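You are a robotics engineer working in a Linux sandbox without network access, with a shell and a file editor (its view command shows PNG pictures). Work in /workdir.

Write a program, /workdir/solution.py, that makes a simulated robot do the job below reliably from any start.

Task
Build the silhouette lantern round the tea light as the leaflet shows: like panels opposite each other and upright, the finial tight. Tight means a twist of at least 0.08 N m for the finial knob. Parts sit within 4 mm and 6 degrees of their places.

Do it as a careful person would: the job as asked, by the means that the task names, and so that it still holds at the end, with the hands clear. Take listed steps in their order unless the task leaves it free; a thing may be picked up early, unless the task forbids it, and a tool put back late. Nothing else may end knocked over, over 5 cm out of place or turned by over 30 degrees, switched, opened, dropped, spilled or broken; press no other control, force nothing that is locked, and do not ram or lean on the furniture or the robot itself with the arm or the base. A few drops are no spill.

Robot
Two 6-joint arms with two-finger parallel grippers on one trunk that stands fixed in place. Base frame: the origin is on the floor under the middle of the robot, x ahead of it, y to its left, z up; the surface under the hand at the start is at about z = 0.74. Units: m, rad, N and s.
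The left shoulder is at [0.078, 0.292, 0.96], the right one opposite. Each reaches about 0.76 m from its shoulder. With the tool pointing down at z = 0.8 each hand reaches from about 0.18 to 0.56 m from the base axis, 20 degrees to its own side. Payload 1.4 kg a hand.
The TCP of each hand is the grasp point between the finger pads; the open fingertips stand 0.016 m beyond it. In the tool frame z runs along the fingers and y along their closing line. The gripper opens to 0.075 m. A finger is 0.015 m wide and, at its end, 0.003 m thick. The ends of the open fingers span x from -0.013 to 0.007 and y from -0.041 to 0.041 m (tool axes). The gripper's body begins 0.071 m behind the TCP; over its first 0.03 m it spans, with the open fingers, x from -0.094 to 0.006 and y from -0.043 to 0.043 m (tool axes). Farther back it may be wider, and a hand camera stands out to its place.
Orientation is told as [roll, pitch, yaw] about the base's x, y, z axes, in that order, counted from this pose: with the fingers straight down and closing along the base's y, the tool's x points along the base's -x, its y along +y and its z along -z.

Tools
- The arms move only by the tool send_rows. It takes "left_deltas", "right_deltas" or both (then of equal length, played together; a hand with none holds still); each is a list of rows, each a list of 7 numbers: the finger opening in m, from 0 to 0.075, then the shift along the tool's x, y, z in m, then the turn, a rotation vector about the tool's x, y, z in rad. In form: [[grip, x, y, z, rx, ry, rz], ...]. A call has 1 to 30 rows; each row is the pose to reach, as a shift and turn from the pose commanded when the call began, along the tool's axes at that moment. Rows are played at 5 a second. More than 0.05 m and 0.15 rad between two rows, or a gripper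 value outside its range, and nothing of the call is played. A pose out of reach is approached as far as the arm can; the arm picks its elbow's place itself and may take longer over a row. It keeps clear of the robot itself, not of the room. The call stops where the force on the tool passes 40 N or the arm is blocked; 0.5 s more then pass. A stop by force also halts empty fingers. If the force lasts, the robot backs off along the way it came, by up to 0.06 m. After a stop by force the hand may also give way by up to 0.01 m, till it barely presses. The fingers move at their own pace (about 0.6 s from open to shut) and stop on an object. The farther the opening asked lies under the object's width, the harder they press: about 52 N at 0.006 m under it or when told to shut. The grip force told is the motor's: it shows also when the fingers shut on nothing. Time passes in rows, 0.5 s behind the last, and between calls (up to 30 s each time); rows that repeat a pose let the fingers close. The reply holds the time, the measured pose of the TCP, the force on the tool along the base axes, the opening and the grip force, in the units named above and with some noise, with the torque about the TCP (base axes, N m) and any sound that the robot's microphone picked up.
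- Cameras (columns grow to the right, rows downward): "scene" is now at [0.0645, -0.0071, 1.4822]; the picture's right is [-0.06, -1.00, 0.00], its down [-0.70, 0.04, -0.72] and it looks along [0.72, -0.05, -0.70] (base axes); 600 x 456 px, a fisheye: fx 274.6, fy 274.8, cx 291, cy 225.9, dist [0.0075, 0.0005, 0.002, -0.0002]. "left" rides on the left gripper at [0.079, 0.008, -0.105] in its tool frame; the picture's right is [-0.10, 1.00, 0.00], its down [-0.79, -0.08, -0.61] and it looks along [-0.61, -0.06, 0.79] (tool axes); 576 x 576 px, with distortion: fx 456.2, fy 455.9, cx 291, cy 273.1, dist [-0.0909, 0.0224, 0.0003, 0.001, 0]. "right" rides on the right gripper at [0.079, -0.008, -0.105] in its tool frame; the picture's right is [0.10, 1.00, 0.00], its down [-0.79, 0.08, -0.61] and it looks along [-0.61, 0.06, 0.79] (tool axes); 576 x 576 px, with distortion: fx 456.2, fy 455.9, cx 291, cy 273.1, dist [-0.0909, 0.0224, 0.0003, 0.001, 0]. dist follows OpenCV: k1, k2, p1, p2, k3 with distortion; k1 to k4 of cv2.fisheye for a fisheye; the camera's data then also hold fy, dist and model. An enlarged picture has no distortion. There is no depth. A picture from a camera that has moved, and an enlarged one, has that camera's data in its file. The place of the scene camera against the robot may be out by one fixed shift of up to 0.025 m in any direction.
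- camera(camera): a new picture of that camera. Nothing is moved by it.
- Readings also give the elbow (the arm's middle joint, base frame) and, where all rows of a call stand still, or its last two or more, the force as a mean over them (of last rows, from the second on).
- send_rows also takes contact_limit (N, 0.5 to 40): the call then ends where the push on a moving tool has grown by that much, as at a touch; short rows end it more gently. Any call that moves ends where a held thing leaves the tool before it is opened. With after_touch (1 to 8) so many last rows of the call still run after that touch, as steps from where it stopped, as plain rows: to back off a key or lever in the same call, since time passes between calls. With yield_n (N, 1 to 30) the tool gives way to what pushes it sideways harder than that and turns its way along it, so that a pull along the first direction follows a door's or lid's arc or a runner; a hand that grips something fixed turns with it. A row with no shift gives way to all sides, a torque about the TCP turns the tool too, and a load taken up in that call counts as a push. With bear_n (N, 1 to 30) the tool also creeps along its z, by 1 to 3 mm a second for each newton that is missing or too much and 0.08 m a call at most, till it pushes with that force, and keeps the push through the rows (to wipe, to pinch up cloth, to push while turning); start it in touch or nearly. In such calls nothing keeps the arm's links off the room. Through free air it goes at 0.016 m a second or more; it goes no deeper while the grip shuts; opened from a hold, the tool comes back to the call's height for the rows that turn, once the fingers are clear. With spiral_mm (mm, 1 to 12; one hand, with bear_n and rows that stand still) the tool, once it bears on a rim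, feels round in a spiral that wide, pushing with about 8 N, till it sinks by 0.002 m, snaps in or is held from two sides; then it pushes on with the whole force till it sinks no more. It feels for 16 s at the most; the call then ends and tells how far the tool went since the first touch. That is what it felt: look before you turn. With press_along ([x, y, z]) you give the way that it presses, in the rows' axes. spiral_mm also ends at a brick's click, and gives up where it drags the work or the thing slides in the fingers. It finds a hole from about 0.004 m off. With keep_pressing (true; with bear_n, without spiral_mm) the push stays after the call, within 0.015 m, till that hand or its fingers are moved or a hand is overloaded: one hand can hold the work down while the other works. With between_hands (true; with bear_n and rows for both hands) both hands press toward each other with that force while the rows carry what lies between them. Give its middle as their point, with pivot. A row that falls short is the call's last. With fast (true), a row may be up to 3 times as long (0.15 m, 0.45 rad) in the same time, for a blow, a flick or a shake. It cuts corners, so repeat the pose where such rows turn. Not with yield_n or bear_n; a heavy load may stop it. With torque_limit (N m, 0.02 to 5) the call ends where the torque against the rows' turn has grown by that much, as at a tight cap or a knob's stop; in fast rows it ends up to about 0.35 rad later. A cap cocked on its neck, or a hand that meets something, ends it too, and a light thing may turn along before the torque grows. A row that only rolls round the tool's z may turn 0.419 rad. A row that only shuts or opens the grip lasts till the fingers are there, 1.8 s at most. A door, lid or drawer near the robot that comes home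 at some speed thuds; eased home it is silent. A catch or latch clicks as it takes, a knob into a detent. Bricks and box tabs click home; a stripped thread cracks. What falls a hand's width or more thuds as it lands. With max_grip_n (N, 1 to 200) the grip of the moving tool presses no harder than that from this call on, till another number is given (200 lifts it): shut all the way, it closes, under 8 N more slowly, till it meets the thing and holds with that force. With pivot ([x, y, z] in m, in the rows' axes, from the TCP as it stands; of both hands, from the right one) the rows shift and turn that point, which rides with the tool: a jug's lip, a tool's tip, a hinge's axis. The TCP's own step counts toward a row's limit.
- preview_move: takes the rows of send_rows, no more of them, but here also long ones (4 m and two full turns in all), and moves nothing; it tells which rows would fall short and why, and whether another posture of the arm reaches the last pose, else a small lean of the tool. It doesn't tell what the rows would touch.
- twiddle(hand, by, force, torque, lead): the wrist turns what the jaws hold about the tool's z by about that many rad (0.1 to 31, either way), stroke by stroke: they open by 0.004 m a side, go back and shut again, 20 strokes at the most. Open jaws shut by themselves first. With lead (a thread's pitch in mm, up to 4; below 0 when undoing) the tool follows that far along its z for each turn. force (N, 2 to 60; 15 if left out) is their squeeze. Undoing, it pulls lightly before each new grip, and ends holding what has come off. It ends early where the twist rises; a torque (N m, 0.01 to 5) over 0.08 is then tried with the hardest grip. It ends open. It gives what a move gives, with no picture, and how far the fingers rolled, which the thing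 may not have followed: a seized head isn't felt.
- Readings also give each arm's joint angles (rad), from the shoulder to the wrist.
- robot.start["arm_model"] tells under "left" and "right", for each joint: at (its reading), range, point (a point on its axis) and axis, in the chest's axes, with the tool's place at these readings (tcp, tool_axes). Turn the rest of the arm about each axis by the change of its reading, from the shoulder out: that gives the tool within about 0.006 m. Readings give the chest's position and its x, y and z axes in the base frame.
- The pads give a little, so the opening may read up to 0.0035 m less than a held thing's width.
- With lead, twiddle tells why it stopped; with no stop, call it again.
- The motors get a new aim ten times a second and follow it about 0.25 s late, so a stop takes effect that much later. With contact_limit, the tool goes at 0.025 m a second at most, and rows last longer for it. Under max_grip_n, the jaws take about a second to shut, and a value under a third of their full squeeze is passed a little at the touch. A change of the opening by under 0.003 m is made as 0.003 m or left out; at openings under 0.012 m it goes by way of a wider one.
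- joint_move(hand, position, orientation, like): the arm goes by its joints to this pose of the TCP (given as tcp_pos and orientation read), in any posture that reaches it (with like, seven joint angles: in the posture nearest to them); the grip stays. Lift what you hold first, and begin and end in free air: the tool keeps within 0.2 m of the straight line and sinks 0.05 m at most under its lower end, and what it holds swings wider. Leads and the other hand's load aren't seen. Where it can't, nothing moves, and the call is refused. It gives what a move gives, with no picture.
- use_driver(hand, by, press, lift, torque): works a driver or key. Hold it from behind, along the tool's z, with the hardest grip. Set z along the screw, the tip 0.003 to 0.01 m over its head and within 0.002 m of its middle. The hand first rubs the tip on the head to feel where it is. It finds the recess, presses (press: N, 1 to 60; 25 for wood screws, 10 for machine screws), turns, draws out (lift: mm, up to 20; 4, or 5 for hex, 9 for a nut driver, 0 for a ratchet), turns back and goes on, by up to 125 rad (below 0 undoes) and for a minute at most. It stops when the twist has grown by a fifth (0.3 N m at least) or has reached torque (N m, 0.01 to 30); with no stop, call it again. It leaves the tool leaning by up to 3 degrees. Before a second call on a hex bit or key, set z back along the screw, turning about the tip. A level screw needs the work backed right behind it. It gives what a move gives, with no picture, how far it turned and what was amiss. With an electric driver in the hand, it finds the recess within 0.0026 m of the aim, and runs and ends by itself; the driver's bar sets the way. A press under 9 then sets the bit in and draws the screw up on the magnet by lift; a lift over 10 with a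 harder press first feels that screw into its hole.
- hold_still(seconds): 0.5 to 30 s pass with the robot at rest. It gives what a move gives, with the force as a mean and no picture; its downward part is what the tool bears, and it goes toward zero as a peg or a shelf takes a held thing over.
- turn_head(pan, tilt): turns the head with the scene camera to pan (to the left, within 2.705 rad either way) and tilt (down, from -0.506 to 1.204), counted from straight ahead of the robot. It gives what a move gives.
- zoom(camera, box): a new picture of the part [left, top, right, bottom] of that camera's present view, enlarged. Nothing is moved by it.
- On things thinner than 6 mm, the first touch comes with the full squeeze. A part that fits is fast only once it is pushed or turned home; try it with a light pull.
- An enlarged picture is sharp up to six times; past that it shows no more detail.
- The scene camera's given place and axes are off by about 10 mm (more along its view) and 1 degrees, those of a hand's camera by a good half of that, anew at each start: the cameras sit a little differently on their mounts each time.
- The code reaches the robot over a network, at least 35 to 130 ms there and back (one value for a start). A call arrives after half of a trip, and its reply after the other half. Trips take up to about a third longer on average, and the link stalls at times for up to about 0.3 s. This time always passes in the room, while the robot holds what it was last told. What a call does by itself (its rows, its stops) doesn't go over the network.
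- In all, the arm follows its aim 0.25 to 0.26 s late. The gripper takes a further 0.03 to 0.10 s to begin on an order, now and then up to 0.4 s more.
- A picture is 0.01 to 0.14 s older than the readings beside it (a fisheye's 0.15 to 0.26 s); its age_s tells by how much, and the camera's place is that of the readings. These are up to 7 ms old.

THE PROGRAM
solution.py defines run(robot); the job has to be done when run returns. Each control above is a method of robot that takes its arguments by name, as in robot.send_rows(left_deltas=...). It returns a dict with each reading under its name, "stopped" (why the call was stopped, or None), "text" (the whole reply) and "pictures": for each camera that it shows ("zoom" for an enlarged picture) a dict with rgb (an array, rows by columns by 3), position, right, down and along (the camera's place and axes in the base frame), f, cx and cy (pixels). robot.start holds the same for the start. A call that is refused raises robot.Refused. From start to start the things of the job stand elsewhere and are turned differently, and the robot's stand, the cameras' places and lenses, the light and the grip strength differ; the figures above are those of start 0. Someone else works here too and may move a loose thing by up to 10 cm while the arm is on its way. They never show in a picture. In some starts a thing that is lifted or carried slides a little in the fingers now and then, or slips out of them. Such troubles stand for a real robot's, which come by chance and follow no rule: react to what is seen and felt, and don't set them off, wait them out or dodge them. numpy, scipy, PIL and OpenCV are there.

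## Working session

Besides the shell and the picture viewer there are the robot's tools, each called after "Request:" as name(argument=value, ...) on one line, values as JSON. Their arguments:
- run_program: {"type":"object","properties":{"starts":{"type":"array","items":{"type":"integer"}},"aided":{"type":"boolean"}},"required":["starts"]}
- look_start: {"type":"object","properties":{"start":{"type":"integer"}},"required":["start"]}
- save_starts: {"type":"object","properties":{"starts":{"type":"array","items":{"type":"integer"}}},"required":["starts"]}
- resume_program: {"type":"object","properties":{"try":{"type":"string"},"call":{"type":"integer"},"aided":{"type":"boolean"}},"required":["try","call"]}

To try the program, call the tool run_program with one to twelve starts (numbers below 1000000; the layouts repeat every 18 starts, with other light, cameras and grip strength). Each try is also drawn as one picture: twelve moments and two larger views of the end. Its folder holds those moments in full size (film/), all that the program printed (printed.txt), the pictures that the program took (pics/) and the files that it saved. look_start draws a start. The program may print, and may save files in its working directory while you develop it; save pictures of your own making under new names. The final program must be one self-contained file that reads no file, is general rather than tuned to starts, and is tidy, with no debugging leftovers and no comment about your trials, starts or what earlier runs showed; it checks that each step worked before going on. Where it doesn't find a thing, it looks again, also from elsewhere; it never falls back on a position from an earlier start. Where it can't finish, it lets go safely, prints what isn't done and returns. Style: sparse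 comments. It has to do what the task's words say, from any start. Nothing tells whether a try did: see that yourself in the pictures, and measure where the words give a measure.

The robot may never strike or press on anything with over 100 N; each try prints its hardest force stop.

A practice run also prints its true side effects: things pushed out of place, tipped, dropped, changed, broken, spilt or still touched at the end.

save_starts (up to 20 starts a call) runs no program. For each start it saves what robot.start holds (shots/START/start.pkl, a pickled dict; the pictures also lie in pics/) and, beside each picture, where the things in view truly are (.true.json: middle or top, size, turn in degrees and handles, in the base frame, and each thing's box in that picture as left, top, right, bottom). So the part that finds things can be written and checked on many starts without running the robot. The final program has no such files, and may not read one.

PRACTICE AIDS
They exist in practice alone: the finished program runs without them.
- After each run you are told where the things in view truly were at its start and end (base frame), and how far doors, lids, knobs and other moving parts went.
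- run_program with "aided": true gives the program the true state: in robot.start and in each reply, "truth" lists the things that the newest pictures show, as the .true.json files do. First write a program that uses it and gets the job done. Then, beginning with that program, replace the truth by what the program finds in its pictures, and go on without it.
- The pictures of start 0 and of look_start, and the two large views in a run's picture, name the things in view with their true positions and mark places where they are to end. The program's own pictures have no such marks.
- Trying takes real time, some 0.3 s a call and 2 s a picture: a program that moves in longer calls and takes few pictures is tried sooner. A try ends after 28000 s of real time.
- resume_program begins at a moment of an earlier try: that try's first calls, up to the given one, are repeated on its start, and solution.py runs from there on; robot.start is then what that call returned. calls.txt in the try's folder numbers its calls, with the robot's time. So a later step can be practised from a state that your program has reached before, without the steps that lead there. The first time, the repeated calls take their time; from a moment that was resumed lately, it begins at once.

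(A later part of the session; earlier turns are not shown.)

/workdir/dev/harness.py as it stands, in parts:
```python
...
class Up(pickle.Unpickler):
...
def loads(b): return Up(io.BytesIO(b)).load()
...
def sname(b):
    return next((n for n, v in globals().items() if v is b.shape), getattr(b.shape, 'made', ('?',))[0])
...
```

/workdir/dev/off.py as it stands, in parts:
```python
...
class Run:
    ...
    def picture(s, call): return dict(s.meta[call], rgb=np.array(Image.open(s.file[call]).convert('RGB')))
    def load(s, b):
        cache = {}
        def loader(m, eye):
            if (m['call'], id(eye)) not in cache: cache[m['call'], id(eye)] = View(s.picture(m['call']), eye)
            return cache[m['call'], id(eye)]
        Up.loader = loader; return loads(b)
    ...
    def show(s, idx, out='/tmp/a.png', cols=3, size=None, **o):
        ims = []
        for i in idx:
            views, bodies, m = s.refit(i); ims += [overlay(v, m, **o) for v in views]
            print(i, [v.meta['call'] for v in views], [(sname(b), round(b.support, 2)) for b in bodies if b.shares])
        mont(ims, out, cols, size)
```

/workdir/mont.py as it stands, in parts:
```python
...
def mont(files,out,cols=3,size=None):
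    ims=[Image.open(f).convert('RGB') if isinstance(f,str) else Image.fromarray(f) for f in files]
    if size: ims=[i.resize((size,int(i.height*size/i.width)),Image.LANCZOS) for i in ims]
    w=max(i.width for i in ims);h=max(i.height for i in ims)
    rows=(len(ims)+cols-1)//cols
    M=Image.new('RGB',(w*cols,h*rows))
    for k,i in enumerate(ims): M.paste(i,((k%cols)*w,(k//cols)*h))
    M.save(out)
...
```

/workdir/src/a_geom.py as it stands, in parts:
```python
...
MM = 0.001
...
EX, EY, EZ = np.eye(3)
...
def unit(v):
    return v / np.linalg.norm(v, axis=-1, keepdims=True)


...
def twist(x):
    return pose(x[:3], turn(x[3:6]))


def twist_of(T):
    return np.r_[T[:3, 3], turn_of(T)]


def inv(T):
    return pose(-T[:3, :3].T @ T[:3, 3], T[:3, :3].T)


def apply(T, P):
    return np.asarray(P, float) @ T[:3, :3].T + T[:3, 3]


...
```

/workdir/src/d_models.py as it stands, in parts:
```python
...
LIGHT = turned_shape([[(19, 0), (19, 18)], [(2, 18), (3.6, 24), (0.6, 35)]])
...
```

```bash
cd /workdir; cat dev/harness.py dev/common.py dev/exp6.py dev/off.py; cat build.sh mont.py
```

```text
# ================= development harness
import pickle, io, time, base64, zlib, traceback, copy
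from PIL import Image, ImageDraw
np.set_printoptions(suppress=True, linewidth=220, precision=2)
LOG = []
FITS = []
class Rec:
    def __init__(s, robot):
        s._r = robot; s.start = robot.start; s.Refused = robot.Refused; s.n = 0; s.truth = robot.start.get('truth'); s.t = 0
        LOG.append(('start', {}, strip(robot.start)))
    def __getattr__(s, name):
        fn = getattr(s._r, name)
        def call(**k):
            r = fn(**k); s.n += 1
            s.t = r.get('time', s.t)
            if r.get('pictures') and 'truth' in r: s.truth = r['truth']
            for p in r.get('pictures', {}).values(): p['call'] = s.n
            LOG.append((name, k, strip(r)))
            odd = [l for l in r.get('text', '').split('\n') if name not in ('zoom', 'camera') and not l.startswith(('time', 'left_', 'right_', 'chest', 'head pan', 'left joints', 'right joints'))]
            if odd or r.get('stopped'): print('   [call %d %s] %s | %s' % (s.n, name, r.get('stopped'), ' / '.join(odd)[:400]))
            return r
        return call
def strip(r):
    r = {k: v for k, v in r.items() if k != 'truth'}
    r['pictures'] = {n: {k: v for k, v in p.items() if k != 'rgb'} for n, p in r.get('pictures', {}).items()}
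    return r
class Pk(pickle.Pickler):
    def persistent_id(s, o):
        if isinstance(o, type) and globals().get(o.__name__) is o and o.__module__ == Frame.__module__: return ('g', o.__name__)
        if isinstance(o, Rec): return ('robot',)
        if isinstance(o, np.ndarray) and o.ndim == 3 and o.dtype == np.uint8: return ('img', o.shape)
        if isinstance(o, Shape):
            for n, v in globals().items():
                if v is o: return ('g', n)
            if getattr(o, 'made', None): return ('made',) + o.made
        if isinstance(o, View): return ('view', o.meta, o.eye)
class Up(pickle.Unpickler):
    robot = None; loader = None
    def persistent_load(s, p):
        if p[0] == 'g': return globals()[p[1]]
        if p[0] == 'robot': return Up.robot
        if p[0] == 'img': return np.zeros(p[1], np.uint8)
        if p[0] == 'made': return globals()[p[1]](*p[2])
        if p[0] == 'view': return Up.loader(p[1], p[2]) if Up.loader else None
def dumps(o):
    b = io.BytesIO(); Pk(b).dump(o); return b.getvalue()
def loads(b): return Up(io.BytesIO(b)).load()
def tagged(name):
    fn = globals()[name]
    def make(*a):
        sh = fn(*a); sh.made = (name, a); return sh
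    globals()[name] = make
tagged('gripper_shape'); tagged('finger_shape')
_vi = View.__init__
def _view_init(s, picture, eye=None):
    _vi(s, picture, eye); s.meta = {k: v for k, v in picture.items() if k != 'rgb'}
View.__init__ = _view_init
_fit = fit
def sname(b):
    return next((n for n, v in globals().items() if v is b.shape), getattr(b.shape, 'made', ('?',))[0])
def fit(views, bodies, reach, pairs, **k):
    k['pairs'] = pairs
    for b in bodies: b.shares = {}
    FITS.append(dumps((views, bodies, reach, k)))
    return _fit(views, bodies, reach, **k)
def overlay(view, matches, gamma=.6, scale=1):
    im = Image.fromarray((255 * (view.rgb / 255) ** gamma).astype(np.uint8))
    if scale != 1: im = im.resize((int(im.width * scale), int(im.height * scale)), Image.BICUBIC)
    d = ImageDraw.Draw(im)
    for v, body, E, found, normal, weight, span, noise in matches:
        if v is view:
            uv = v.pixels(apply(body.world(), E[:, :3])); ok = (abs(((uv - found) * normal).sum(1)) < 1.5 * noise) & (weight > .3)
            for (x, y), o in zip((uv + .5) * scale, ok): d.rectangle([x - .5, y - .5, x + .5, y + .5], fill=(0, 255, 255) if o else (255, 0, 0))
    return np.array(im)
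STATES = {}
def checkpoint(name, job):
    STATES[name] = (job.robot.n, dumps(job)); print('## checkpoint', name, 'call', job.robot.n, 't', job.robot.t)
def run(robot):
    rec = Rec(robot); Up.robot = rec; t = time.process_time()
    try:
        dev_main(rec)
    except Exception:
        print(traceback.format_exc())
    finally:
        print('calls', rec.n, 'cpu', round(time.process_time() - t), 'fits', len(FITS))
        pickle.dump(dict(log=LOG, fits=FITS, states=STATES), open('log.pkl', 'wb'))

def truth_pose(t, lift):
    return pose(np.array(t['centre']) - [0, 0, lift], turn(t['yaw'] * DEG * EZ))
def from_truth(job):
    tr = {}
    for t in job.robot.truth: tr.setdefault(t['name'], []).append(t)
    c = np.array(tr['lantern base'][0]['centre']) + [0, 0, .01]; z = c - [0, 0, .026]
    job.base = Frame(pose(c), shape=BASE)
    job.posts = [Frame(pose(z + [.055, .132 + .045 * k, 0]), shape=POST) for k in range(4)]
    at = [(.083, -.15), (-.007, -.25), (.083, -.25), (-.007, -.15)]; Q = turn(90 * DEG * EZ)
    job.panels = [Frame(pose(z + [x, y, 0], Q), shape=PANEL) for x, y in at]
    job.holders = [Frame(pose(z + [x, y, 0], Q), shape=HOLDER) for x, y in at]
    job.rack = Frame(pose(z + [.055, .1995, 0]), shape=RACK)
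    job.roof = Frame(truth_pose(tr['lantern roof'][0], .027), shape=ROOF)
    job.light = Frame(truth_pose(tr['battery tea light'][0], .017), shape=LIGHT)
    job.finial = Frame(truth_pose(tr['finial knob'][0], .015), shape=FINIAL)
    job.leaflet = Frame(pose(z + [.17, 0, -.009], turn(15 * DEG * EY)), shape=Shape([box((0, 100), (-260, 260), (0, 275))]))
    job.board = Frame(pose(z), shape=BOARD); job.light.T = pose(job.light.T[:3, 3]); job.finial.T = pose(job.finial.T[:3, 3])
    job.things = [job.base, job.board, job.rack, job.leaflet, job.roof, job.light, job.finial] + job.posts + job.panels + job.holders
def true_of(robot, name, near):
    return min(((t['centre'], t['yaw'], t['tilt']) for t in robot.truth if t['name'] == name), key=lambda t: np.linalg.norm(t[0] - near), default=None)
HELD = [4, 1, 4, 15, 40, 15]
SHOTS = []
def setup(robot):
    job = Bench(robot); from_truth(job); B = job.base.T
    for a in job.arms:
        a.jump(a.joints(pose([.24, a.side * .42, 1.0], upright(0, 0)))); a.calibrate()
    for a in job.arms:
        for k, (yaw, lean, d) in enumerate([(-30, 10, .27), (-80, 25, .27), (0, 30, .25), (-45, 15, .22), (-85, 40, .38)]):
            q = job.vantage(a, B[:3, 3], [a.side * yaw], [lean], [d])
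            if q is None: continue
            job.travel(a, q)
            if not job.anchor(a, *((.04, [20, 20, 20, 80, 80, 80]) if k == 0 else ())): print('anchor failed')
        job.park(a)
    return job
def pick(job, a, part, G, opening, rise, lift, spread):
    o = job.other(a)
    if abs(o.hand.T[1, 3]) < .35 and job.room(a).clearance(a.joints(part.T @ G)) < job.room(a, [o.hand]).clearance(a.joints(part.T @ G)) + .0 or getattr(job, 'last', a) is not a: job.park(o)
    job.last = a
    a.set_grip(opening)
    job.travel(a, a.joints(nudged(part.T @ G, rise * EZ)))
    T0 = part.T; s = job.measure([a.view(corners_of(part), .015)], {part: spread}, .008); print('  seen %.2f' % s, gap(T0, part.T) * 1000)
    for k in range(3):
        a.slide(part.T @ G); miss = gap(a.hand.T, part.T @ G)
        if np.abs(miss[:3]).max() < 1.5 * MM: break
    a.set_grip(0); a.play([], rest=2); print('  miss', miss * 1000, 'width', a.width, a.reply[a.name + '_grasp_force'])
    part.T, part.parent, a.load = inv(a.hand.T) @ part.T, a.hand, part
    a.slide(nudged(a.hand.T, lift * EZ))
def drop(job, a, opening, rise):
    part = a.load; a.relax(); a.set_grip(opening); part.T, part.parent, a.load = part.world(), None, None
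    a.slide(nudged(a.hand.T, rise * EZ))
def peek(o, p, h=.03):
    SHOTS.append(o.view(np.array([p]), h).meta['call'])
def both(job, a, o, pts, free, reach=.006):
    vs = [x.view(np.r_[corners_of(job.base)[1::2], pts], .008) for x in (a, o)]
    job.measure(vs, {a.hand: [4, 4, 4, 15, 15, 15], o.hand: [2, 2, 2, 5, 5, 5]}, .006, [job.base])
    job.measure(vs, {a.hand: [1, 1, 1, 3, 3, 3], o.hand: [1, 1, 1, 3, 3, 3], **free}, reach, [job.base]); a.learn(False); o.learn(False)
def observer(job, o, p, wanted=None):
    job.travel(o, job.vantage(o, p, [-o.side * y for y in (45, 30, 60, 75, 15, 90)], [35, 25, 45], [.33, .38], wanted)); job.anchor(o)
def put_light(job):
    B = job.base.T; light = job.light; robot = job.robot
    a, G, P = job.plan(light, grips_round(.008, range(0, 360, 15)), light_uses(B), (.05, .048), .04); o = job.other(a)
    pick(job, a, light, G, .05, .04, .06, [10, 10, 1, 5, 5, .1])
    job.travel(a, a.joints(nudged(P, .03 * EZ) @ inv(light.T)))
    observer(job, o, B[:3, 3])
    both(job, a, o, corners_of(light), {light: [3, 3, 3, 30, 30, .1]}); print('light', light.support, twist_of(G @ light.T) * 1000)
    a.slide(nudged(P, .010 * EZ) @ inv(light.T)); both(job, a, o, corners_of(light), {light: [1, 1, 1, 10, 10, .1]}); print('light', gap(P, light.world()) * 1000)
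    a.slide(P @ inv(light.T)); both(job, a, o, corners_of(light), {light: [1, 1, 1, 10, 10, .1]}); print('light', gap(P, light.world()) * 1000)
    peek(o, B[:3, 3], .035); drop(job, a, .048, .05); peek(o, B[:3, 3], .035); print(true_of(robot, 'battery tea light', B[:3, 3]))
def put_post(job, post, c):
    B = job.base.T
    a, G, (S, way) = job.plan(post, grips_round(.078, range(0, 360, 90)), post_uses(B, c), (.028, .024), .035); o = job.other(a)
    pick(job, a, post, G, .028, .035, .04, [10, 10, .7, 5, 5, 10])
    d = S[:3, :3] @ unit(way); low = way * 5.7 * MM
    def at(slack, z, f=1): return post_pose(S, way, slack, z, 10 * f) @ inv(post.T)
    job.travel(a, a.joints(at(2.5 * MM, .018)))
    if abs(o.hand.T[1, 3]) > .35: observer(job, o, B[:3, 3])
    def state(tag, look=True):
        if look: both(job, a, o, corners_of(post), {post: HELD})
        print('  %-8s low' % tag, (apply(inv(S) @ post.world(), low) - low) * np.r_[way[:2], 1] * 1000, 'rot', turn_of(inv(S) @ post.world()) * 1000, 'sup %.2f' % post.support, 'F', a.reply[a.name + '_wrist_force'], 'grip', twist_of(G @ post.T) * 1000)
    state('far'); a.slide(at(2.5 * MM, .004)); state('near', False)
    pt = post.T[:3, 3]
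    a.press(between(a.hand.T, at(2.5 * MM, -.0025), 4), pt, -EZ * .5, EZ * 0); state('touch')
    a.press(between(a.hand.T, at(0, -.004), 5), pt, -EZ * 1.5 + d * 1.0, -EZ * .5)
    a.press(between(a.hand.T, at(0, -.007, 0), 8), pt, -EZ * 2.5 + d * .4, -EZ * 1.5 + d * 1.0); state('upright', False)
    a.press(between(a.hand.T, at(0, -.021, 0), 6), pt, -EZ * 3, -EZ * 2.5); state('down')
    drop(job, a, .024, .035); post.T = nudged(S, -.02 * EZ)
def put_panel(job, panel, side):
    B = job.base.T
    a, G, S = job.plan(panel, grips_flat(), panel_uses(B, side), (.022, .014), .03); o = job.other(a)
    pick(job, a, panel, G, .022, .03, .04, [5, 5, .7, 60, 3, 20])
    A, Bp = [min(job.posts, key=lambda p: np.linalg.norm(p.T[:3, 3] - apply(S, [s * .036, 0, 0]))) for s in (-1, 1)]
    ca, cb = np.array([-.0325, 0, 0]), np.array([.0325, 0, 0])
    def at(*k): return panel_pose(S, *k) @ inv(panel.T)
    job.travel(a, a.joints(at(-26.5, 2.8, 103, 12)))
    observer(job, o, apply(S, [0, 0, .06]))
    def state(tag):
        both(job, a, o, corners_of(panel), {panel: HELD if tag == 'far' else [.5, .3, .5, 3, 5, 3], A: [.5, .5, .1, 40, 40, 20], Bp: [.5, .5, .1, 40, 40, 20]})
        P = inv(S) @ panel.world(); peek(o, apply(S, [0, 0, .085]), .048); peek(a, apply(S, [-.036, 0, .088]), .018)
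        print('  %-7s a' % tag, apply(P, ca) * 1000, 'b', apply(P, cb) * 1000, 'tops', *[apply(inv(S) @ p.T, [0, 0, .108])[:2] * 1000 for p in (A, Bp)], 'sup', np.array([b.support for b in (panel, A, Bp)]), 'F', a.reply[a.name + '_wrist_force'])
    state('far'); print(twist_of(G @ panel.T) * 1000); pt = apply(panel.T, ca); X = S[:3, 0]
    a.slide(at(-26.5, 2.8, 82, 12)); state('beside')
    a.press(between(a.hand.T, at(-32, 2.8, 82, 12), 5), pt, -X * .8, X * 0); state('pushed')
    a.press(between(at(-32, 2.8, 82, 12), at(-33, -7, 82, 12), 10), pt, -X * .8); state('swept')
    a.press(between(a.hand.T, at(-34, 0, 82, 12), 5), pt, -X * .8); state('back')
    a.press(between(a.hand.T, at(-35, 0, 78, 0), 10), pt, -X * .8); state('level')
    a.slide(at(-32.5, 0, 76, 0)); state('centre')
    for y in (3, -3, 0): a.slide(at(-32.5, y, 74, 0))
    state('wiggle')
    a.slide(at(-32.5, 0, 40, 0)); state('half')
    a.slide(at(-32.5, 0, -1, 0)); state('down')
    drop(job, a, .014, .04); peek(o, apply(S, [0, 0, .045]), .07); print(true_of(job.robot, 'fir tree panel', S[:3, 3]))
def show_parts(job):
    D = []
    for part, h, op, half, spread in ((job.roof, .033, .044, .07, [10, 10, 1, 5, 5, 50]), (job.finial, .010, .044, .028, [10, 10, 1, 5, 5, .1]), (job.light, .008, .052, .032, [10, 10, 1, 5, 5, .1])):
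        a, G, _ = job.plan(part, grips_round(h, range(0, 360, 15))[:24], [(0, [], None)], (op, op), .04); o = job.other(a); T0 = part.T
        pick(job, a, part, G, op, .04, .06, spread)
        for yaw, lean in ((-80, 0), (0, 0), (-85, 65)):
            job.travel(a, a.joints(pose([.34, a.side * .08, .96], upright(a.side * yaw * DEG, lean * DEG))))
            p = apply(part.world(), [0, 0, .017])
            job.travel(o, job.vantage(o, p, [a.side * y for y in (90, 80)], [65, 60], [.3, .34]))
            v = o.view(np.array([p]), half); D.append((v.meta['call'], inv(part.world()) @ o.eye.world()))
            if lean: v = o.view(np.array([p]), half / 2); D.append((v.meta['call'], inv(part.world()) @ o.eye.world()))
            job.park(o)
        job.travel(a, a.joints(nudged(T0, .03 * EZ) @ G)); a.slide(T0 @ G); drop(job, a, op, .05)
    pickle.dump(D, open('d.pkl', 'wb'))
def dev_main(robot):
    job = setup(robot)
    if abs(job.light.T[1, 3] - .319) > .002: return show_parts(job)
    put_light(job)
    for post, c in zip(job.posts[::-1], CORNERS): put_post(job, post, c)
    for a in job.arms: job.park(a)
    checkpoint('posts', job)
    try:
        for k, s in zip((1, 0), (EX, -EX)): put_panel(job, job.panels[k], s); checkpoint('panel%d' % k, job)
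    finally: print(SHOTS)
import glob, sys, json, os
sys.path.insert(0, '/workdir')
for _f in sorted(glob.glob('/workdir/src/*.py')) + ['/workdir/dev/harness.py']: exec(compile(open(_f).read(), _f, 'exec'))
from mont import mont
class Run:
    def __init__(s, pat):
        s.dir = sorted(glob.glob('/workdir/runs/' + pat + '*'))[-1]
        s.__dict__.update(pickle.load(open(s.dir + '/log.pkl', 'rb')))
        s.pics = [(json.load(open(f)), f[:-5] + '.png') for f in sorted(glob.glob(s.dir + '/pics/*zoom.json'), key=lambda f: int(os.path.basename(f).split('_')[0]))]
        metas = [e[2]['pictures']['zoom'] for e in s.log if e[0] == 'zoom']
        s.file = {m['call']: p[1] for m, p in zip(metas[::-1], s.pics[::-1])}; s.meta = {m['call']: m for m in metas}
    def picture(s, call): return dict(s.meta[call], rgb=np.array(Image.open(s.file[call]).convert('RGB')))
    def load(s, b):
        cache = {}
        def loader(m, eye):
            if (m['call'], id(eye)) not in cache: cache[m['call'], id(eye)] = View(s.picture(m['call']), eye)
            return cache[m['call'], id(eye)]
        Up.loader = loader; return loads(b)
    def refit(s, i, **o):
        views, bodies, reach, k = s.load(s.fits[i]); m = _fit(views, bodies, reach, **k)
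        return views, bodies, m
    def show(s, idx, out='/tmp/a.png', cols=3, size=None, **o):
        ims = []
        for i in idx:
            views, bodies, m = s.refit(i); ims += [overlay(v, m, **o) for v in views]
            print(i, [v.meta['call'] for v in views], [(sname(b), round(b.support, 2)) for b in bodies if b.shares])
        mont(ims, out, cols, size)
#!/bin/bash
# ./build.sh            -> final solution.py ; ./build.sh exp.py -> dev build with harness + experiment
cd /workdir
if [ -z "$1" ]; then cat src/*.py > solution.py; else cat src/*.py dev/harness.py "$@" > solution.py; fi
python3 -m py_compile solution.py && wc -l solution.py
import sys
from PIL import Image
def mont(files,out,cols=3,size=None):
    ims=[Image.open(f).convert('RGB') if isinstance(f,str) else Image.fromarray(f) for f in files]
    if size: ims=[i.resize((size,int(i.height*size/i.width)),Image.LANCZOS) for i in ims]
    w=max(i.width for i in ims);h=max(i.height for i in ims)
    rows=(len(ims)+cols-1)//cols
    M=Image.new('RGB',(w*cols,h*rows))
    for k,i in enumerate(ims): M.paste(i,((k%cols)*w,(k//cols)*h))
    M.save(out)
if __name__=='__main__':
    mont(sys.argv[4:],sys.argv[1],int(sys.argv[2]),int(sys.argv[3]) or None)
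```

```bash
cd /workdir; cat runs/010_start9/printed.txt | cut -c1-250; cat > /tmp/v1.py <<'E'
exec(open('/workdir/dev/off.py').read())
r=Run('010_start9'); D=pickle.load(open(r.dir+'/d.pkl','rb'))
print([d[0] for d in D])
mont([r.picture(d[0])['rgb'] for d in D[:4]],'/tmp/a.png',2)
mont([r.picture(d[0])['rgb'] for d in D[4:8]],'/tmp/b.png',2)
mont([r.picture(d[0])['rgb'] for d in D[8:]],'/tmp/c.png',2)
E
python3 /tmp/v1.py
```

```text
  seen 0.80 [  0.57  -3.98   3.34   3.99 -13.27   9.71]
  miss [ 0.6   0.72  0.62 -0.86 -8.09  0.3 ] width 0.0264 55.8
  seen 0.69 [ 3.03  2.06  1.86 -1.   -6.22  0.  ]
  miss [ 0.51  0.04 -0.52 -0.09  1.36 -1.86] width 0.0244 55.8
  seen 0.60 [ 3.1   3.52 -0.1   6.79  1.5  -0.  ]
  miss [0.01 0.74 0.18 1.31 0.74 5.09] width 0.0331 55.6
calls 100 cpu 7 fits 13
[34, 38, 42, 43, 60, 64, 68, 69, 85, 89, 93, 94]
```

View /tmp/a.png

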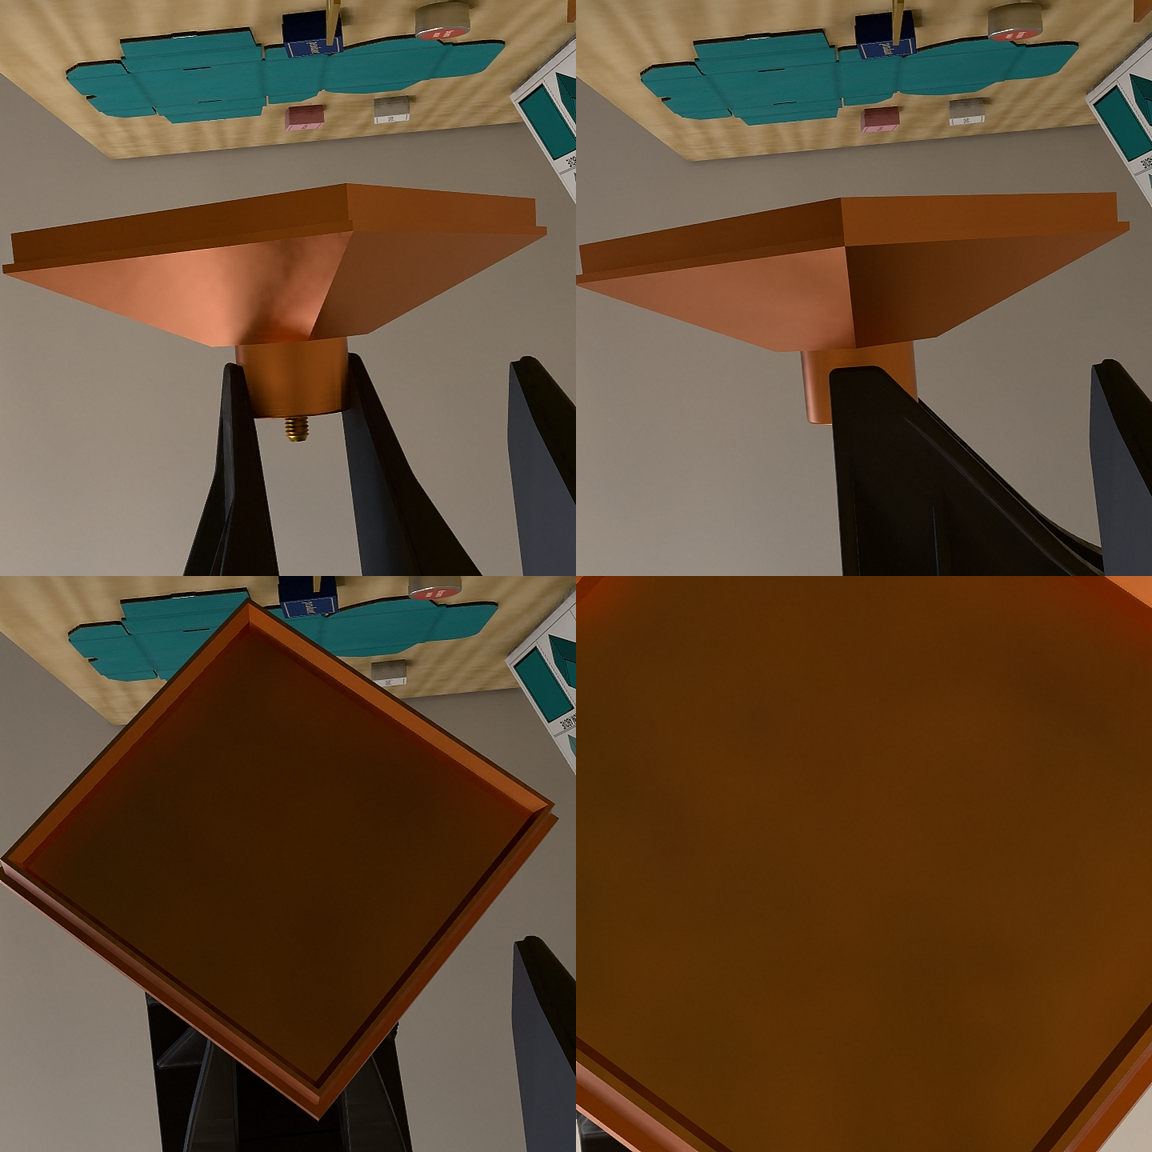

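View /tmp/b.png

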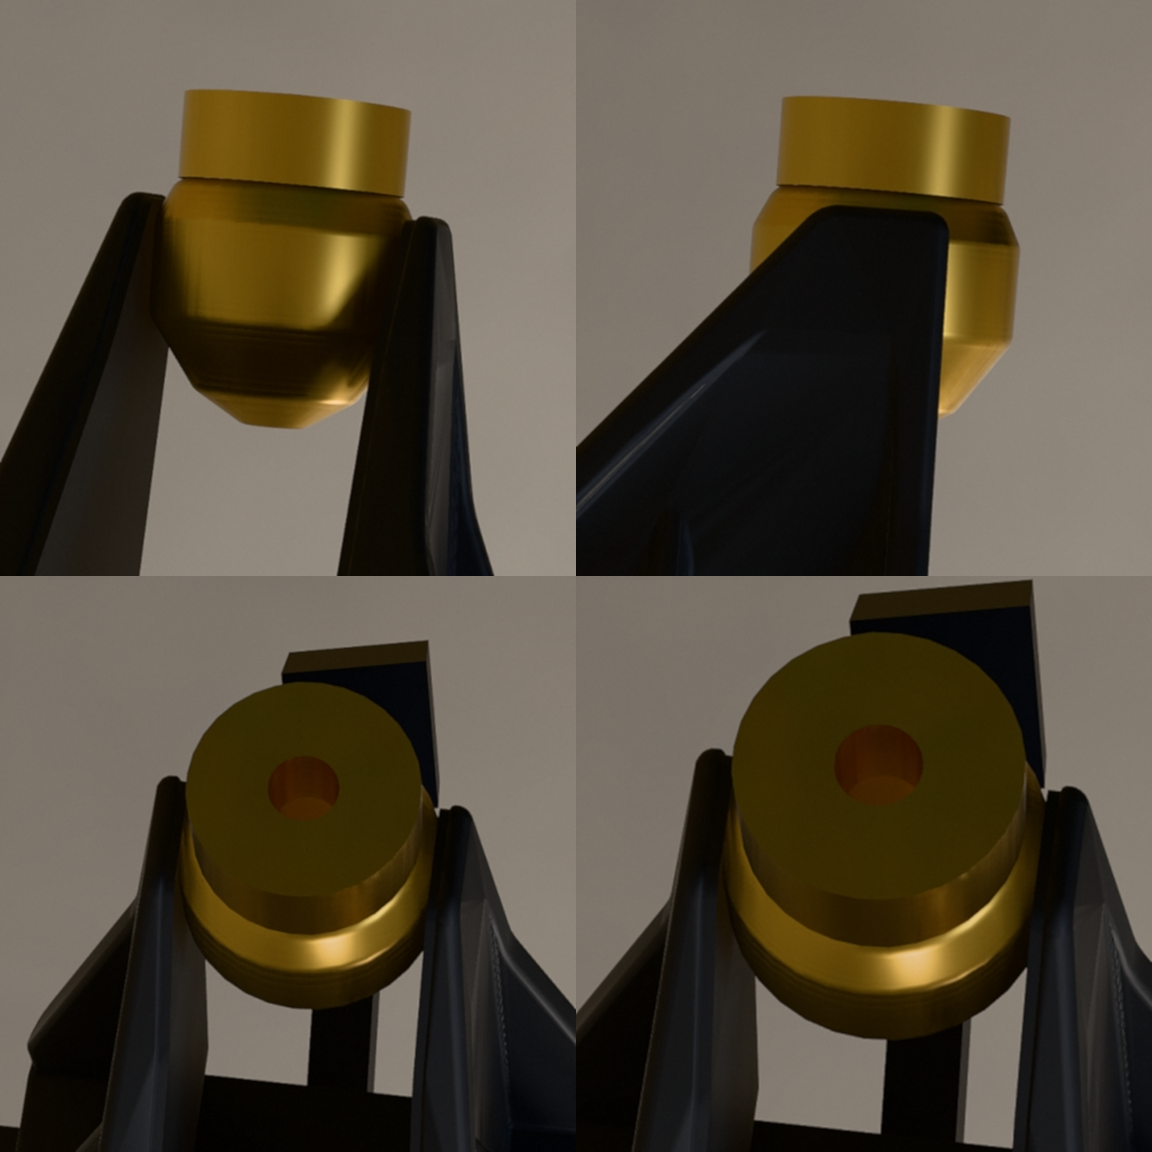

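View /tmp/c.png

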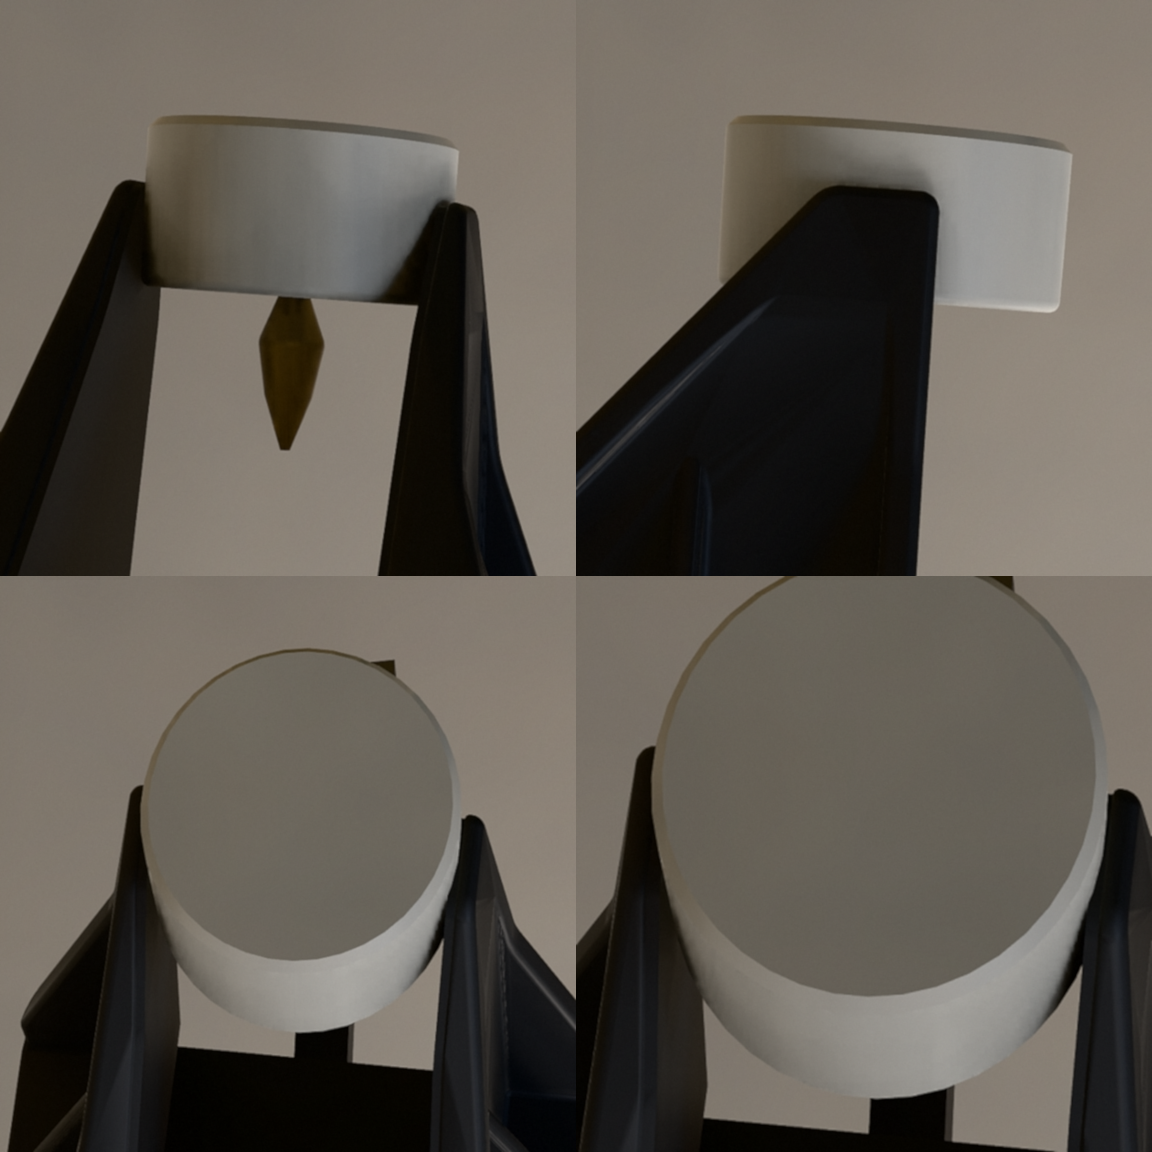

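```bash
cd /workdir; cat > /tmp/v2.py <<'E'
exec(open('/workdir/dev/off.py').read())
r=Run('010_start9'); D=pickle.load(open(r.dir+'/d.pkl','rb'))
def crop(call,cs,h=36,s=5):
    im=Image.fromarray((255*(r.picture(call)['rgb']/255)**.6).astype(np.uint8)); out=[]
    for x,y in cs:
        c=im.crop((x-h,y-h,x+h,y+h)).resize((2*h*s,2*h*s),Image.BICUBIC); d=ImageDraw.Draw(c)
        for k in range((x-h+9)//10*10,x+h,10): d.line([((k-x+h+.5)*s,0),((k-x+h+.5)*s,8)],fill='cyan'); d.text(((k-x+h+.5)*s-8,8),str(k),fill='cyan')
        for k in range((y-h+9)//10*10,y+h,10): d.line([(0,(k-y+h+.5)*s),(8,(k-y+h+.5)*s)],fill='cyan'); d.text((10,(k-y+h+.5)*s-5),str(k),fill='cyan')
        out.append(np.array(c))
    return out
mont(crop(34,[(30,250),(348,210),(530,215),(297,420)])+crop(42,[(247,45),(530,235),(319,515),(30,290)]),'/tmp/a.png',4)
for d in D: print(d[0], r.meta[d[0]]['f'], twist_of(d[1]))
E
python3 /tmp/v2.py
```

```text
34 1181.0 [-0.17 -0.25  0.01  0.62  1.62  2.08]
38 1174.2 [ 0.21 -0.21  0.02  0.54 -1.57 -1.88]
42 1178.1 [-0.07 -0.12 -0.25  0.07  0.32  2.46]
43 2373.6 [-0.07 -0.12 -0.25  0.07  0.32  2.46]
60 2979.9 [ 0.23 -0.19  0.01  0.8  -1.44 -1.89]
64 2983.0 [-0.15 -0.26  0.02  0.33  1.72  2.07]
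68 2967.6 [ 0.1  -0.09 -0.25  0.12 -0.27 -2.2 ]
69 3689.6 [ 0.1  -0.09 -0.25  0.12 -0.27 -2.2 ]
85 2596.0 [ 0.23 -0.19  0.02  0.79 -1.45 -1.87]
89 2584.3 [-0.15 -0.26  0.02  0.34  1.7   2.08]
93 2591.4 [ 0.1  -0.09 -0.25  0.1  -0.26 -2.19]
94 3689.6 [ 0.1  -0.09 -0.25  0.1  -0.26 -2.19]
```

View /tmp/a.png

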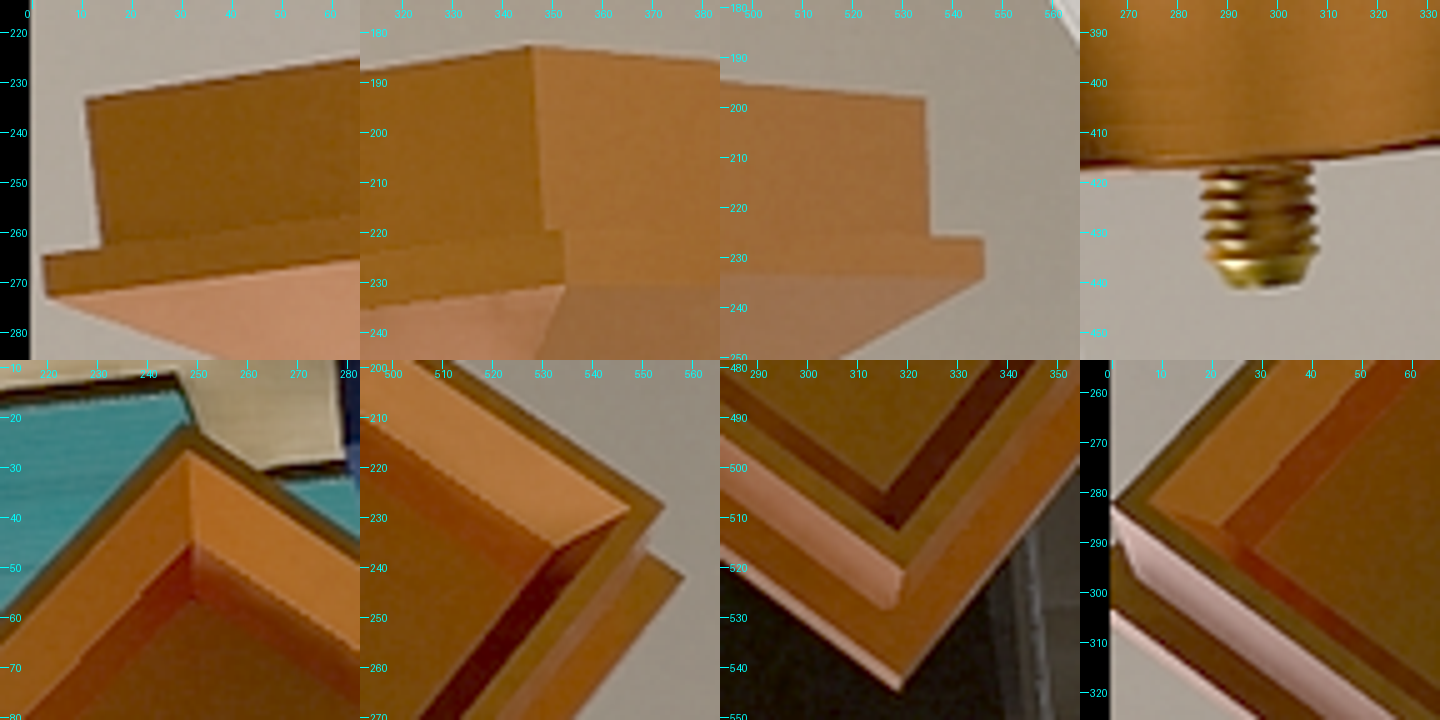

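```bash
cd /workdir; cat > /tmp/v3.py <<'E'
exec(open('/workdir/dev/off.py').read())
from scipy.optimize import least_squares
r=Run('010_start9'); D=dict(pickle.load(open(r.dir+'/d.pkl','rb')))
def proj(call,E,P):
    m=r.meta[call]; P=apply(inv(E),P); return P[...,:2]/P[...,2:]*m['f']+[m['cx'],m['cy']]
names=['so','zs','zp','pt','zt','si','sc','zc','zceil']
x0=[46,7,9,12,28,45,43,4,7]
def lv(d): return dict(sb=(d['so'],0),st=(d['so'],d['zs']),pb=(48,d['zs']),pp=(48,d['zp']),py=(d['pt'],d['zt']),si=(d['si'],0),sc=(d['sc'],d['zc']),ce=(d['sc'],d['zceil']))
obs={34:dict(sb=[(10.7,233.5),(346.2,182.7),(534.6,198.2)],st=[(14,263),(348,219.5),(535.6,225.7)],pb=[(2.3,264.6),(352.3,219.7),(546.2,226.2)],pp=[(2.9,272.8),(352.5,230.6),(546.3,234.2)],py=[(213,347),(309,338),(369,333)]),
42:dict(sb=[(247.7,22),(554.5,227.8),(318.3,520.5),(.8,282.5)],si=[(248,26.6),(547.4,228.2),(317.5,513),(7.5,282.3)],sc=[(249,45),(532,236.6),(315,504.5),(21.8,286.7)],ce=[(249.5,56),(27.5,291)],pb=[(558.5,242),(317.5,544.5)],st=[(316,527.5)])}
C=np.array([[1,1],[1,-1],[-1,1],[-1,-1]])
def pts(l): return np.c_[C*l[0],np.full(4,l[1])]*MM
L=lv(dict(zip(names,x0))); A=[]
for c,o in obs.items():
    for k,us in o.items():
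        p=proj(c,D[c],pts(L[k]))
        for u in us:
            dist=np.linalg.norm(p-u,axis=1)
            if c==34: dist[np.argmax(np.linalg.norm(pts(L[k])-D[c][:3,3],axis=1))]=1e9
            A.append((c,k,dist.argmin(),u))
def res(x):
    L=lv(dict(zip(names,x[12:]))); E={34:twist(x[:6])@D[34],42:twist(x[6:12])@D[42]}
    return np.concatenate([proj(c,E[c],pts(L[k])[i])-u for c,k,i,u in A])
s=least_squares(res,np.r_[np.zeros(12),x0],x_scale=np.r_[np.ones(12)*.001,np.ones(9)])
print(dict(zip(names,s.x[12:].round(2))),np.abs(s.fun).max(), s.x[:12]*1000)
def onaxis(call,E,us):
    m=r.meta[call]; o=E[:3,3]; n=unit(o*[1,1,0]); out=[]
    for u in us:
        d=E[:3,:3]@np.r_[(np.array(u)-[m['cx'],m['cy']])/m['f'],1]; p=o-d*(o@n)/(d@n); out.append((p@np.cross(EZ,n),p[2]))
    return np.array(out)*1000
print(onaxis(34,twist(s.x[:6])@D[34],[(236,347),(347,340),(243,414),(346,410),(297,416),(285,420),(308,426),(290,441),(304,440),(286,436)]))
print('finial',onaxis(64,D[64],[(782-576,98),(1010-576,117),(778-576,185),(1004-576,204),(752-576,228),(1019-576,248),(1014-576,343),(955-576,410)]))
print('finial',onaxis(60,D[60],[(184,92),(411,111),(179,178),(405,197),(168,348),(193,390),(245,424),(300,428),(357,404)]))
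print('light',onaxis(89,D[89],[(727-576,125),(1072-576,153),(735-576,116),(1062-576,143),(720-576,280),(1059-576,308)]))
print('light',onaxis(85,D[85],[(148,128),(459,150),(277,297),(310,299),(259,342),(324,346),(280,450),(290,450)]))
E
python3 /tmp/v3.py
```

```text
{'so': np.float64(45.86), 'zs': np.float64(6.91), 'zp': np.float64(8.99), 'pt': np.float64(14.01), 'zt': np.float64(29.81), 'si': np.float64(44.73), 'sc': np.float64(42.51), 'zc': np.float64(2.78), 'zceil': np.float64(6.18)} 2.464719859816796 [  1.77   2.42   1.67 -23.7    7.97  11.5   -1.84   2.02   3.32 -14.88  25.66  -1.66]
[[ 13.7   30.68]
 [-13.88  31.11]
 [ 13.3   47.37]
 [-12.53  48.34]
 [ -0.19  48.9 ]
 [  2.89  49.68]
 [ -2.77  51.62]
 [  2.02  55.05]
 [ -1.52  55.06]
 [  2.93  53.71]]
finial [[  9.53  -0.62]
 [-12.8   -0.77]
 [  9.31   7.62]
 [-12.95   7.52]
 [ 11.55  11.94]
 [-14.81  11.59]
 [-15.15  20.79]
 [ -9.88  27.82]]
finial [[ 11.84  -0.87]
 [-10.32  -1.22]
 [ 11.66   7.27]
 [-10.55   6.94]
 [ 11.4   23.67]
 [  8.6   27.52]
 [  3.16  30.36]
 [ -2.33  30.23]
 [ -7.77  27.34]]
light [[ 16.64   0.2 ]
 [-22.05   0.02]
 [ 15.82  -0.84]
 [-20.83  -0.96]
 [ 16.39  17.08]
 [-22.12  17.07]]
light [[ 16.89   0.52]
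 [-17.9    0.14]
 [  1.3   17.78]
 [ -2.44  17.71]
 [  2.99  22.92]
 [ -4.4   22.79]
 [ -0.23  34.84]
 [ -1.37  34.76]]
```

```bash
cd /workdir
ls runs/010_start0 runs/010_start0/film; ls runs/010_start0/pics | wc -l; cat > /tmp/v1.py <<'E'
exec(open('/workdir/dev/off.py').read())
r=Run('010_start0')
g=lambda c:(255*(r.picture(c)['rgb']/255)**.6).astype(np.uint8)
mont([g(c) for c in (220,221,225,226,235,236)],'/tmp/a.png',3,480)
for i,b in enumerate(r.fits):
    Up.loader=lambda m,e:m['call']; v,bs,_,k=loads(b)
    if i>30: print(i,v,sorted({sname(p[1]) for p in k['pairs']}),end='; ')
E
python3 /tmp/v1.py
```

```text
runs/010_start0:
calls.txt
film
film.png
log.pkl
pics
printed.txt
solution.py

runs/010_start0/film:
00_0s.png
01_17s.png
02_39s.png
03_71s.png
04_91s.png
05_109s.png
06_131s.png
07_159s.png
08_189s.png
09_238s.png
10_280s.png
11_313s.png
270
31 [89, 90] ['BASE', 'POST']; 32 [96] ['POST']; 33 [102, 103] ['BASE']; 34 [102, 103] ['BASE', 'POST']; 35 [106, 107] ['BASE']; 36 [106, 107] ['BASE', 'POST']; 37 [111, 112] ['BASE']; 38 [111, 112] ['BASE', 'POST']; 39 [118] ['POST']; 40 [126, 127] ['BASE']; 41 [126, 127] ['BASE', 'POST']; 42 [130, 131] ['BASE']; 43 [130, 131] ['BASE', 'POST']; 44 [135, 136] ['BASE']; 45 [135, 136] ['BASE', 'POST']; 46 [145] ['PANEL']; 47 [152] ['BASE']; 48 [153, 154] ['BASE']; 49 [153, 154] ['BASE', 'PANEL', 'POST']; 50 [158, 159] ['BASE']; 51 [158, 159] ['BASE', 'PANEL', 'POST']; 52 [163, 164] ['BASE']; 53 [163, 164] ['BASE', 'PANEL', 'POST']; 54 [168, 169] ['BASE']; 55 [168, 169] ['BASE', 'PANEL', 'POST']; 56 [173, 174] ['BASE']; 57 [173, 174] ['BASE', 'PANEL', 'POST']; 58 [178, 179] ['BASE']; 59 [178, 179] ['BASE', 'PANEL', 'POST']; 60 [183, 184] ['BASE']; 61 [183, 184] ['BASE', 'PANEL', 'POST']; 62 [190, 191] ['BASE']; 63 [190, 191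] ['BASE', 'PANEL', 'POST']; 64 [195, 196] ['BASE']; 65 [195, 196] ['BASE', 'PANEL', 'POST']; 66 [200, 201] ['BASE']; 67 [200, 201] ['BASE', 'PANEL', 'POST']; 68 [210] ['PANEL']; 69 [217] ['BASE']; 70 [218, 219] ['BASE']; 71 [218, 219] ['BASE', 'PANEL', 'POST']; 72 [223, 224] ['BASE']; 73 [223, 224] ['BASE', 'PANEL', 'POST']; 74 [228, 229] ['BASE']; 75 [228, 229] ['BASE', 'PANEL', 'POST']; 76 [233, 234] ['BASE']; 77 [233, 234] ['BASE', 'PANEL', 'POST']; 78 [238, 239] ['BASE']; 79 [238, 239] ['BASE', 'PANEL', 'POST']; 80 [243, 244] ['BASE']; 81 [243, 244] ['BASE', 'PANEL', 'POST']; 82 [248, 249] ['BASE']; 83 [248, 249] ['BASE', 'PANEL', 'POST']; 84 [255, 256] ['BASE']; 85 [255, 256] ['BASE', 'PANEL', 'POST']; 86 [260, 261] ['BASE']; 87 [260, 261] ['BASE', 'PANEL', 'POST']; 88 [265, 266] ['BASE']; 89 [265, 266] ['BASE', 'PANEL', 'POST']; 
```

View /tmp/a.png

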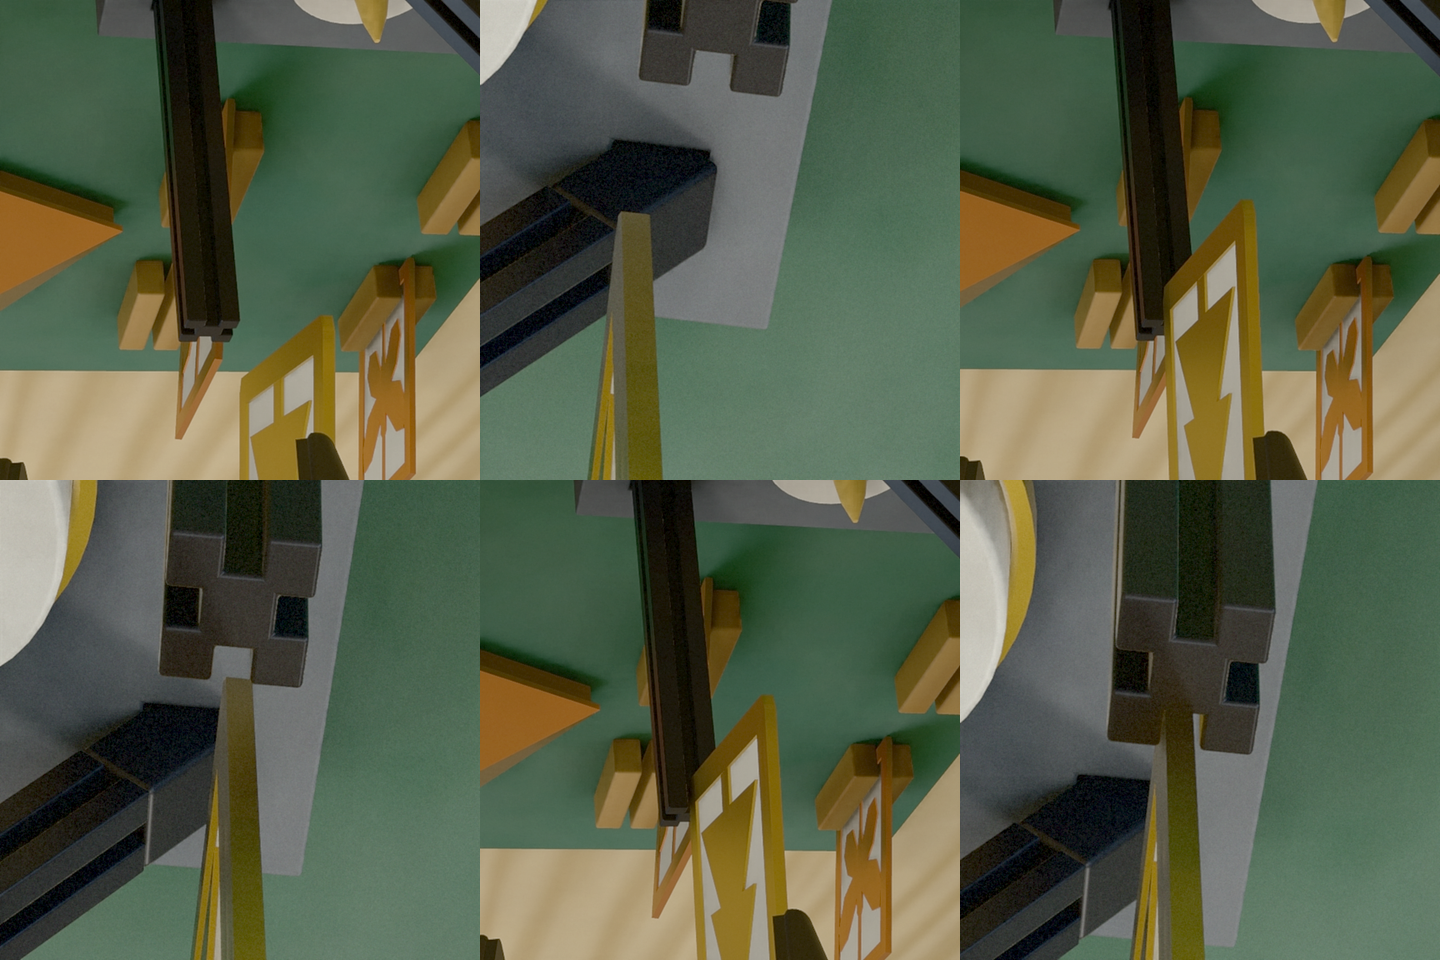

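```bash
cd /workdir; cat > /tmp/v1.py <<'E'
exec(open('/workdir/dev/off.py').read())
r=Run('010_start0')
r.show([46,68,49,73],cols=3,size=480)
E
python3 /tmp/v1.py
```

```text
46 [145] [('PANEL', np.float64(0.36))]
68 [210] [('PANEL', np.float64(0.45))]
49 [153, 154] [('BASE', np.float64(0.77)), ('POST', np.float64(0.81)), ('POST', np.float64(0.32)), ('PANEL', np.float64(0.91))]
73 [223, 224] [('BASE', np.float64(0.85)), ('POST', np.float64(0.37)), ('POST', np.float64(0.82)), ('PANEL', np.float64(0.6))]
```

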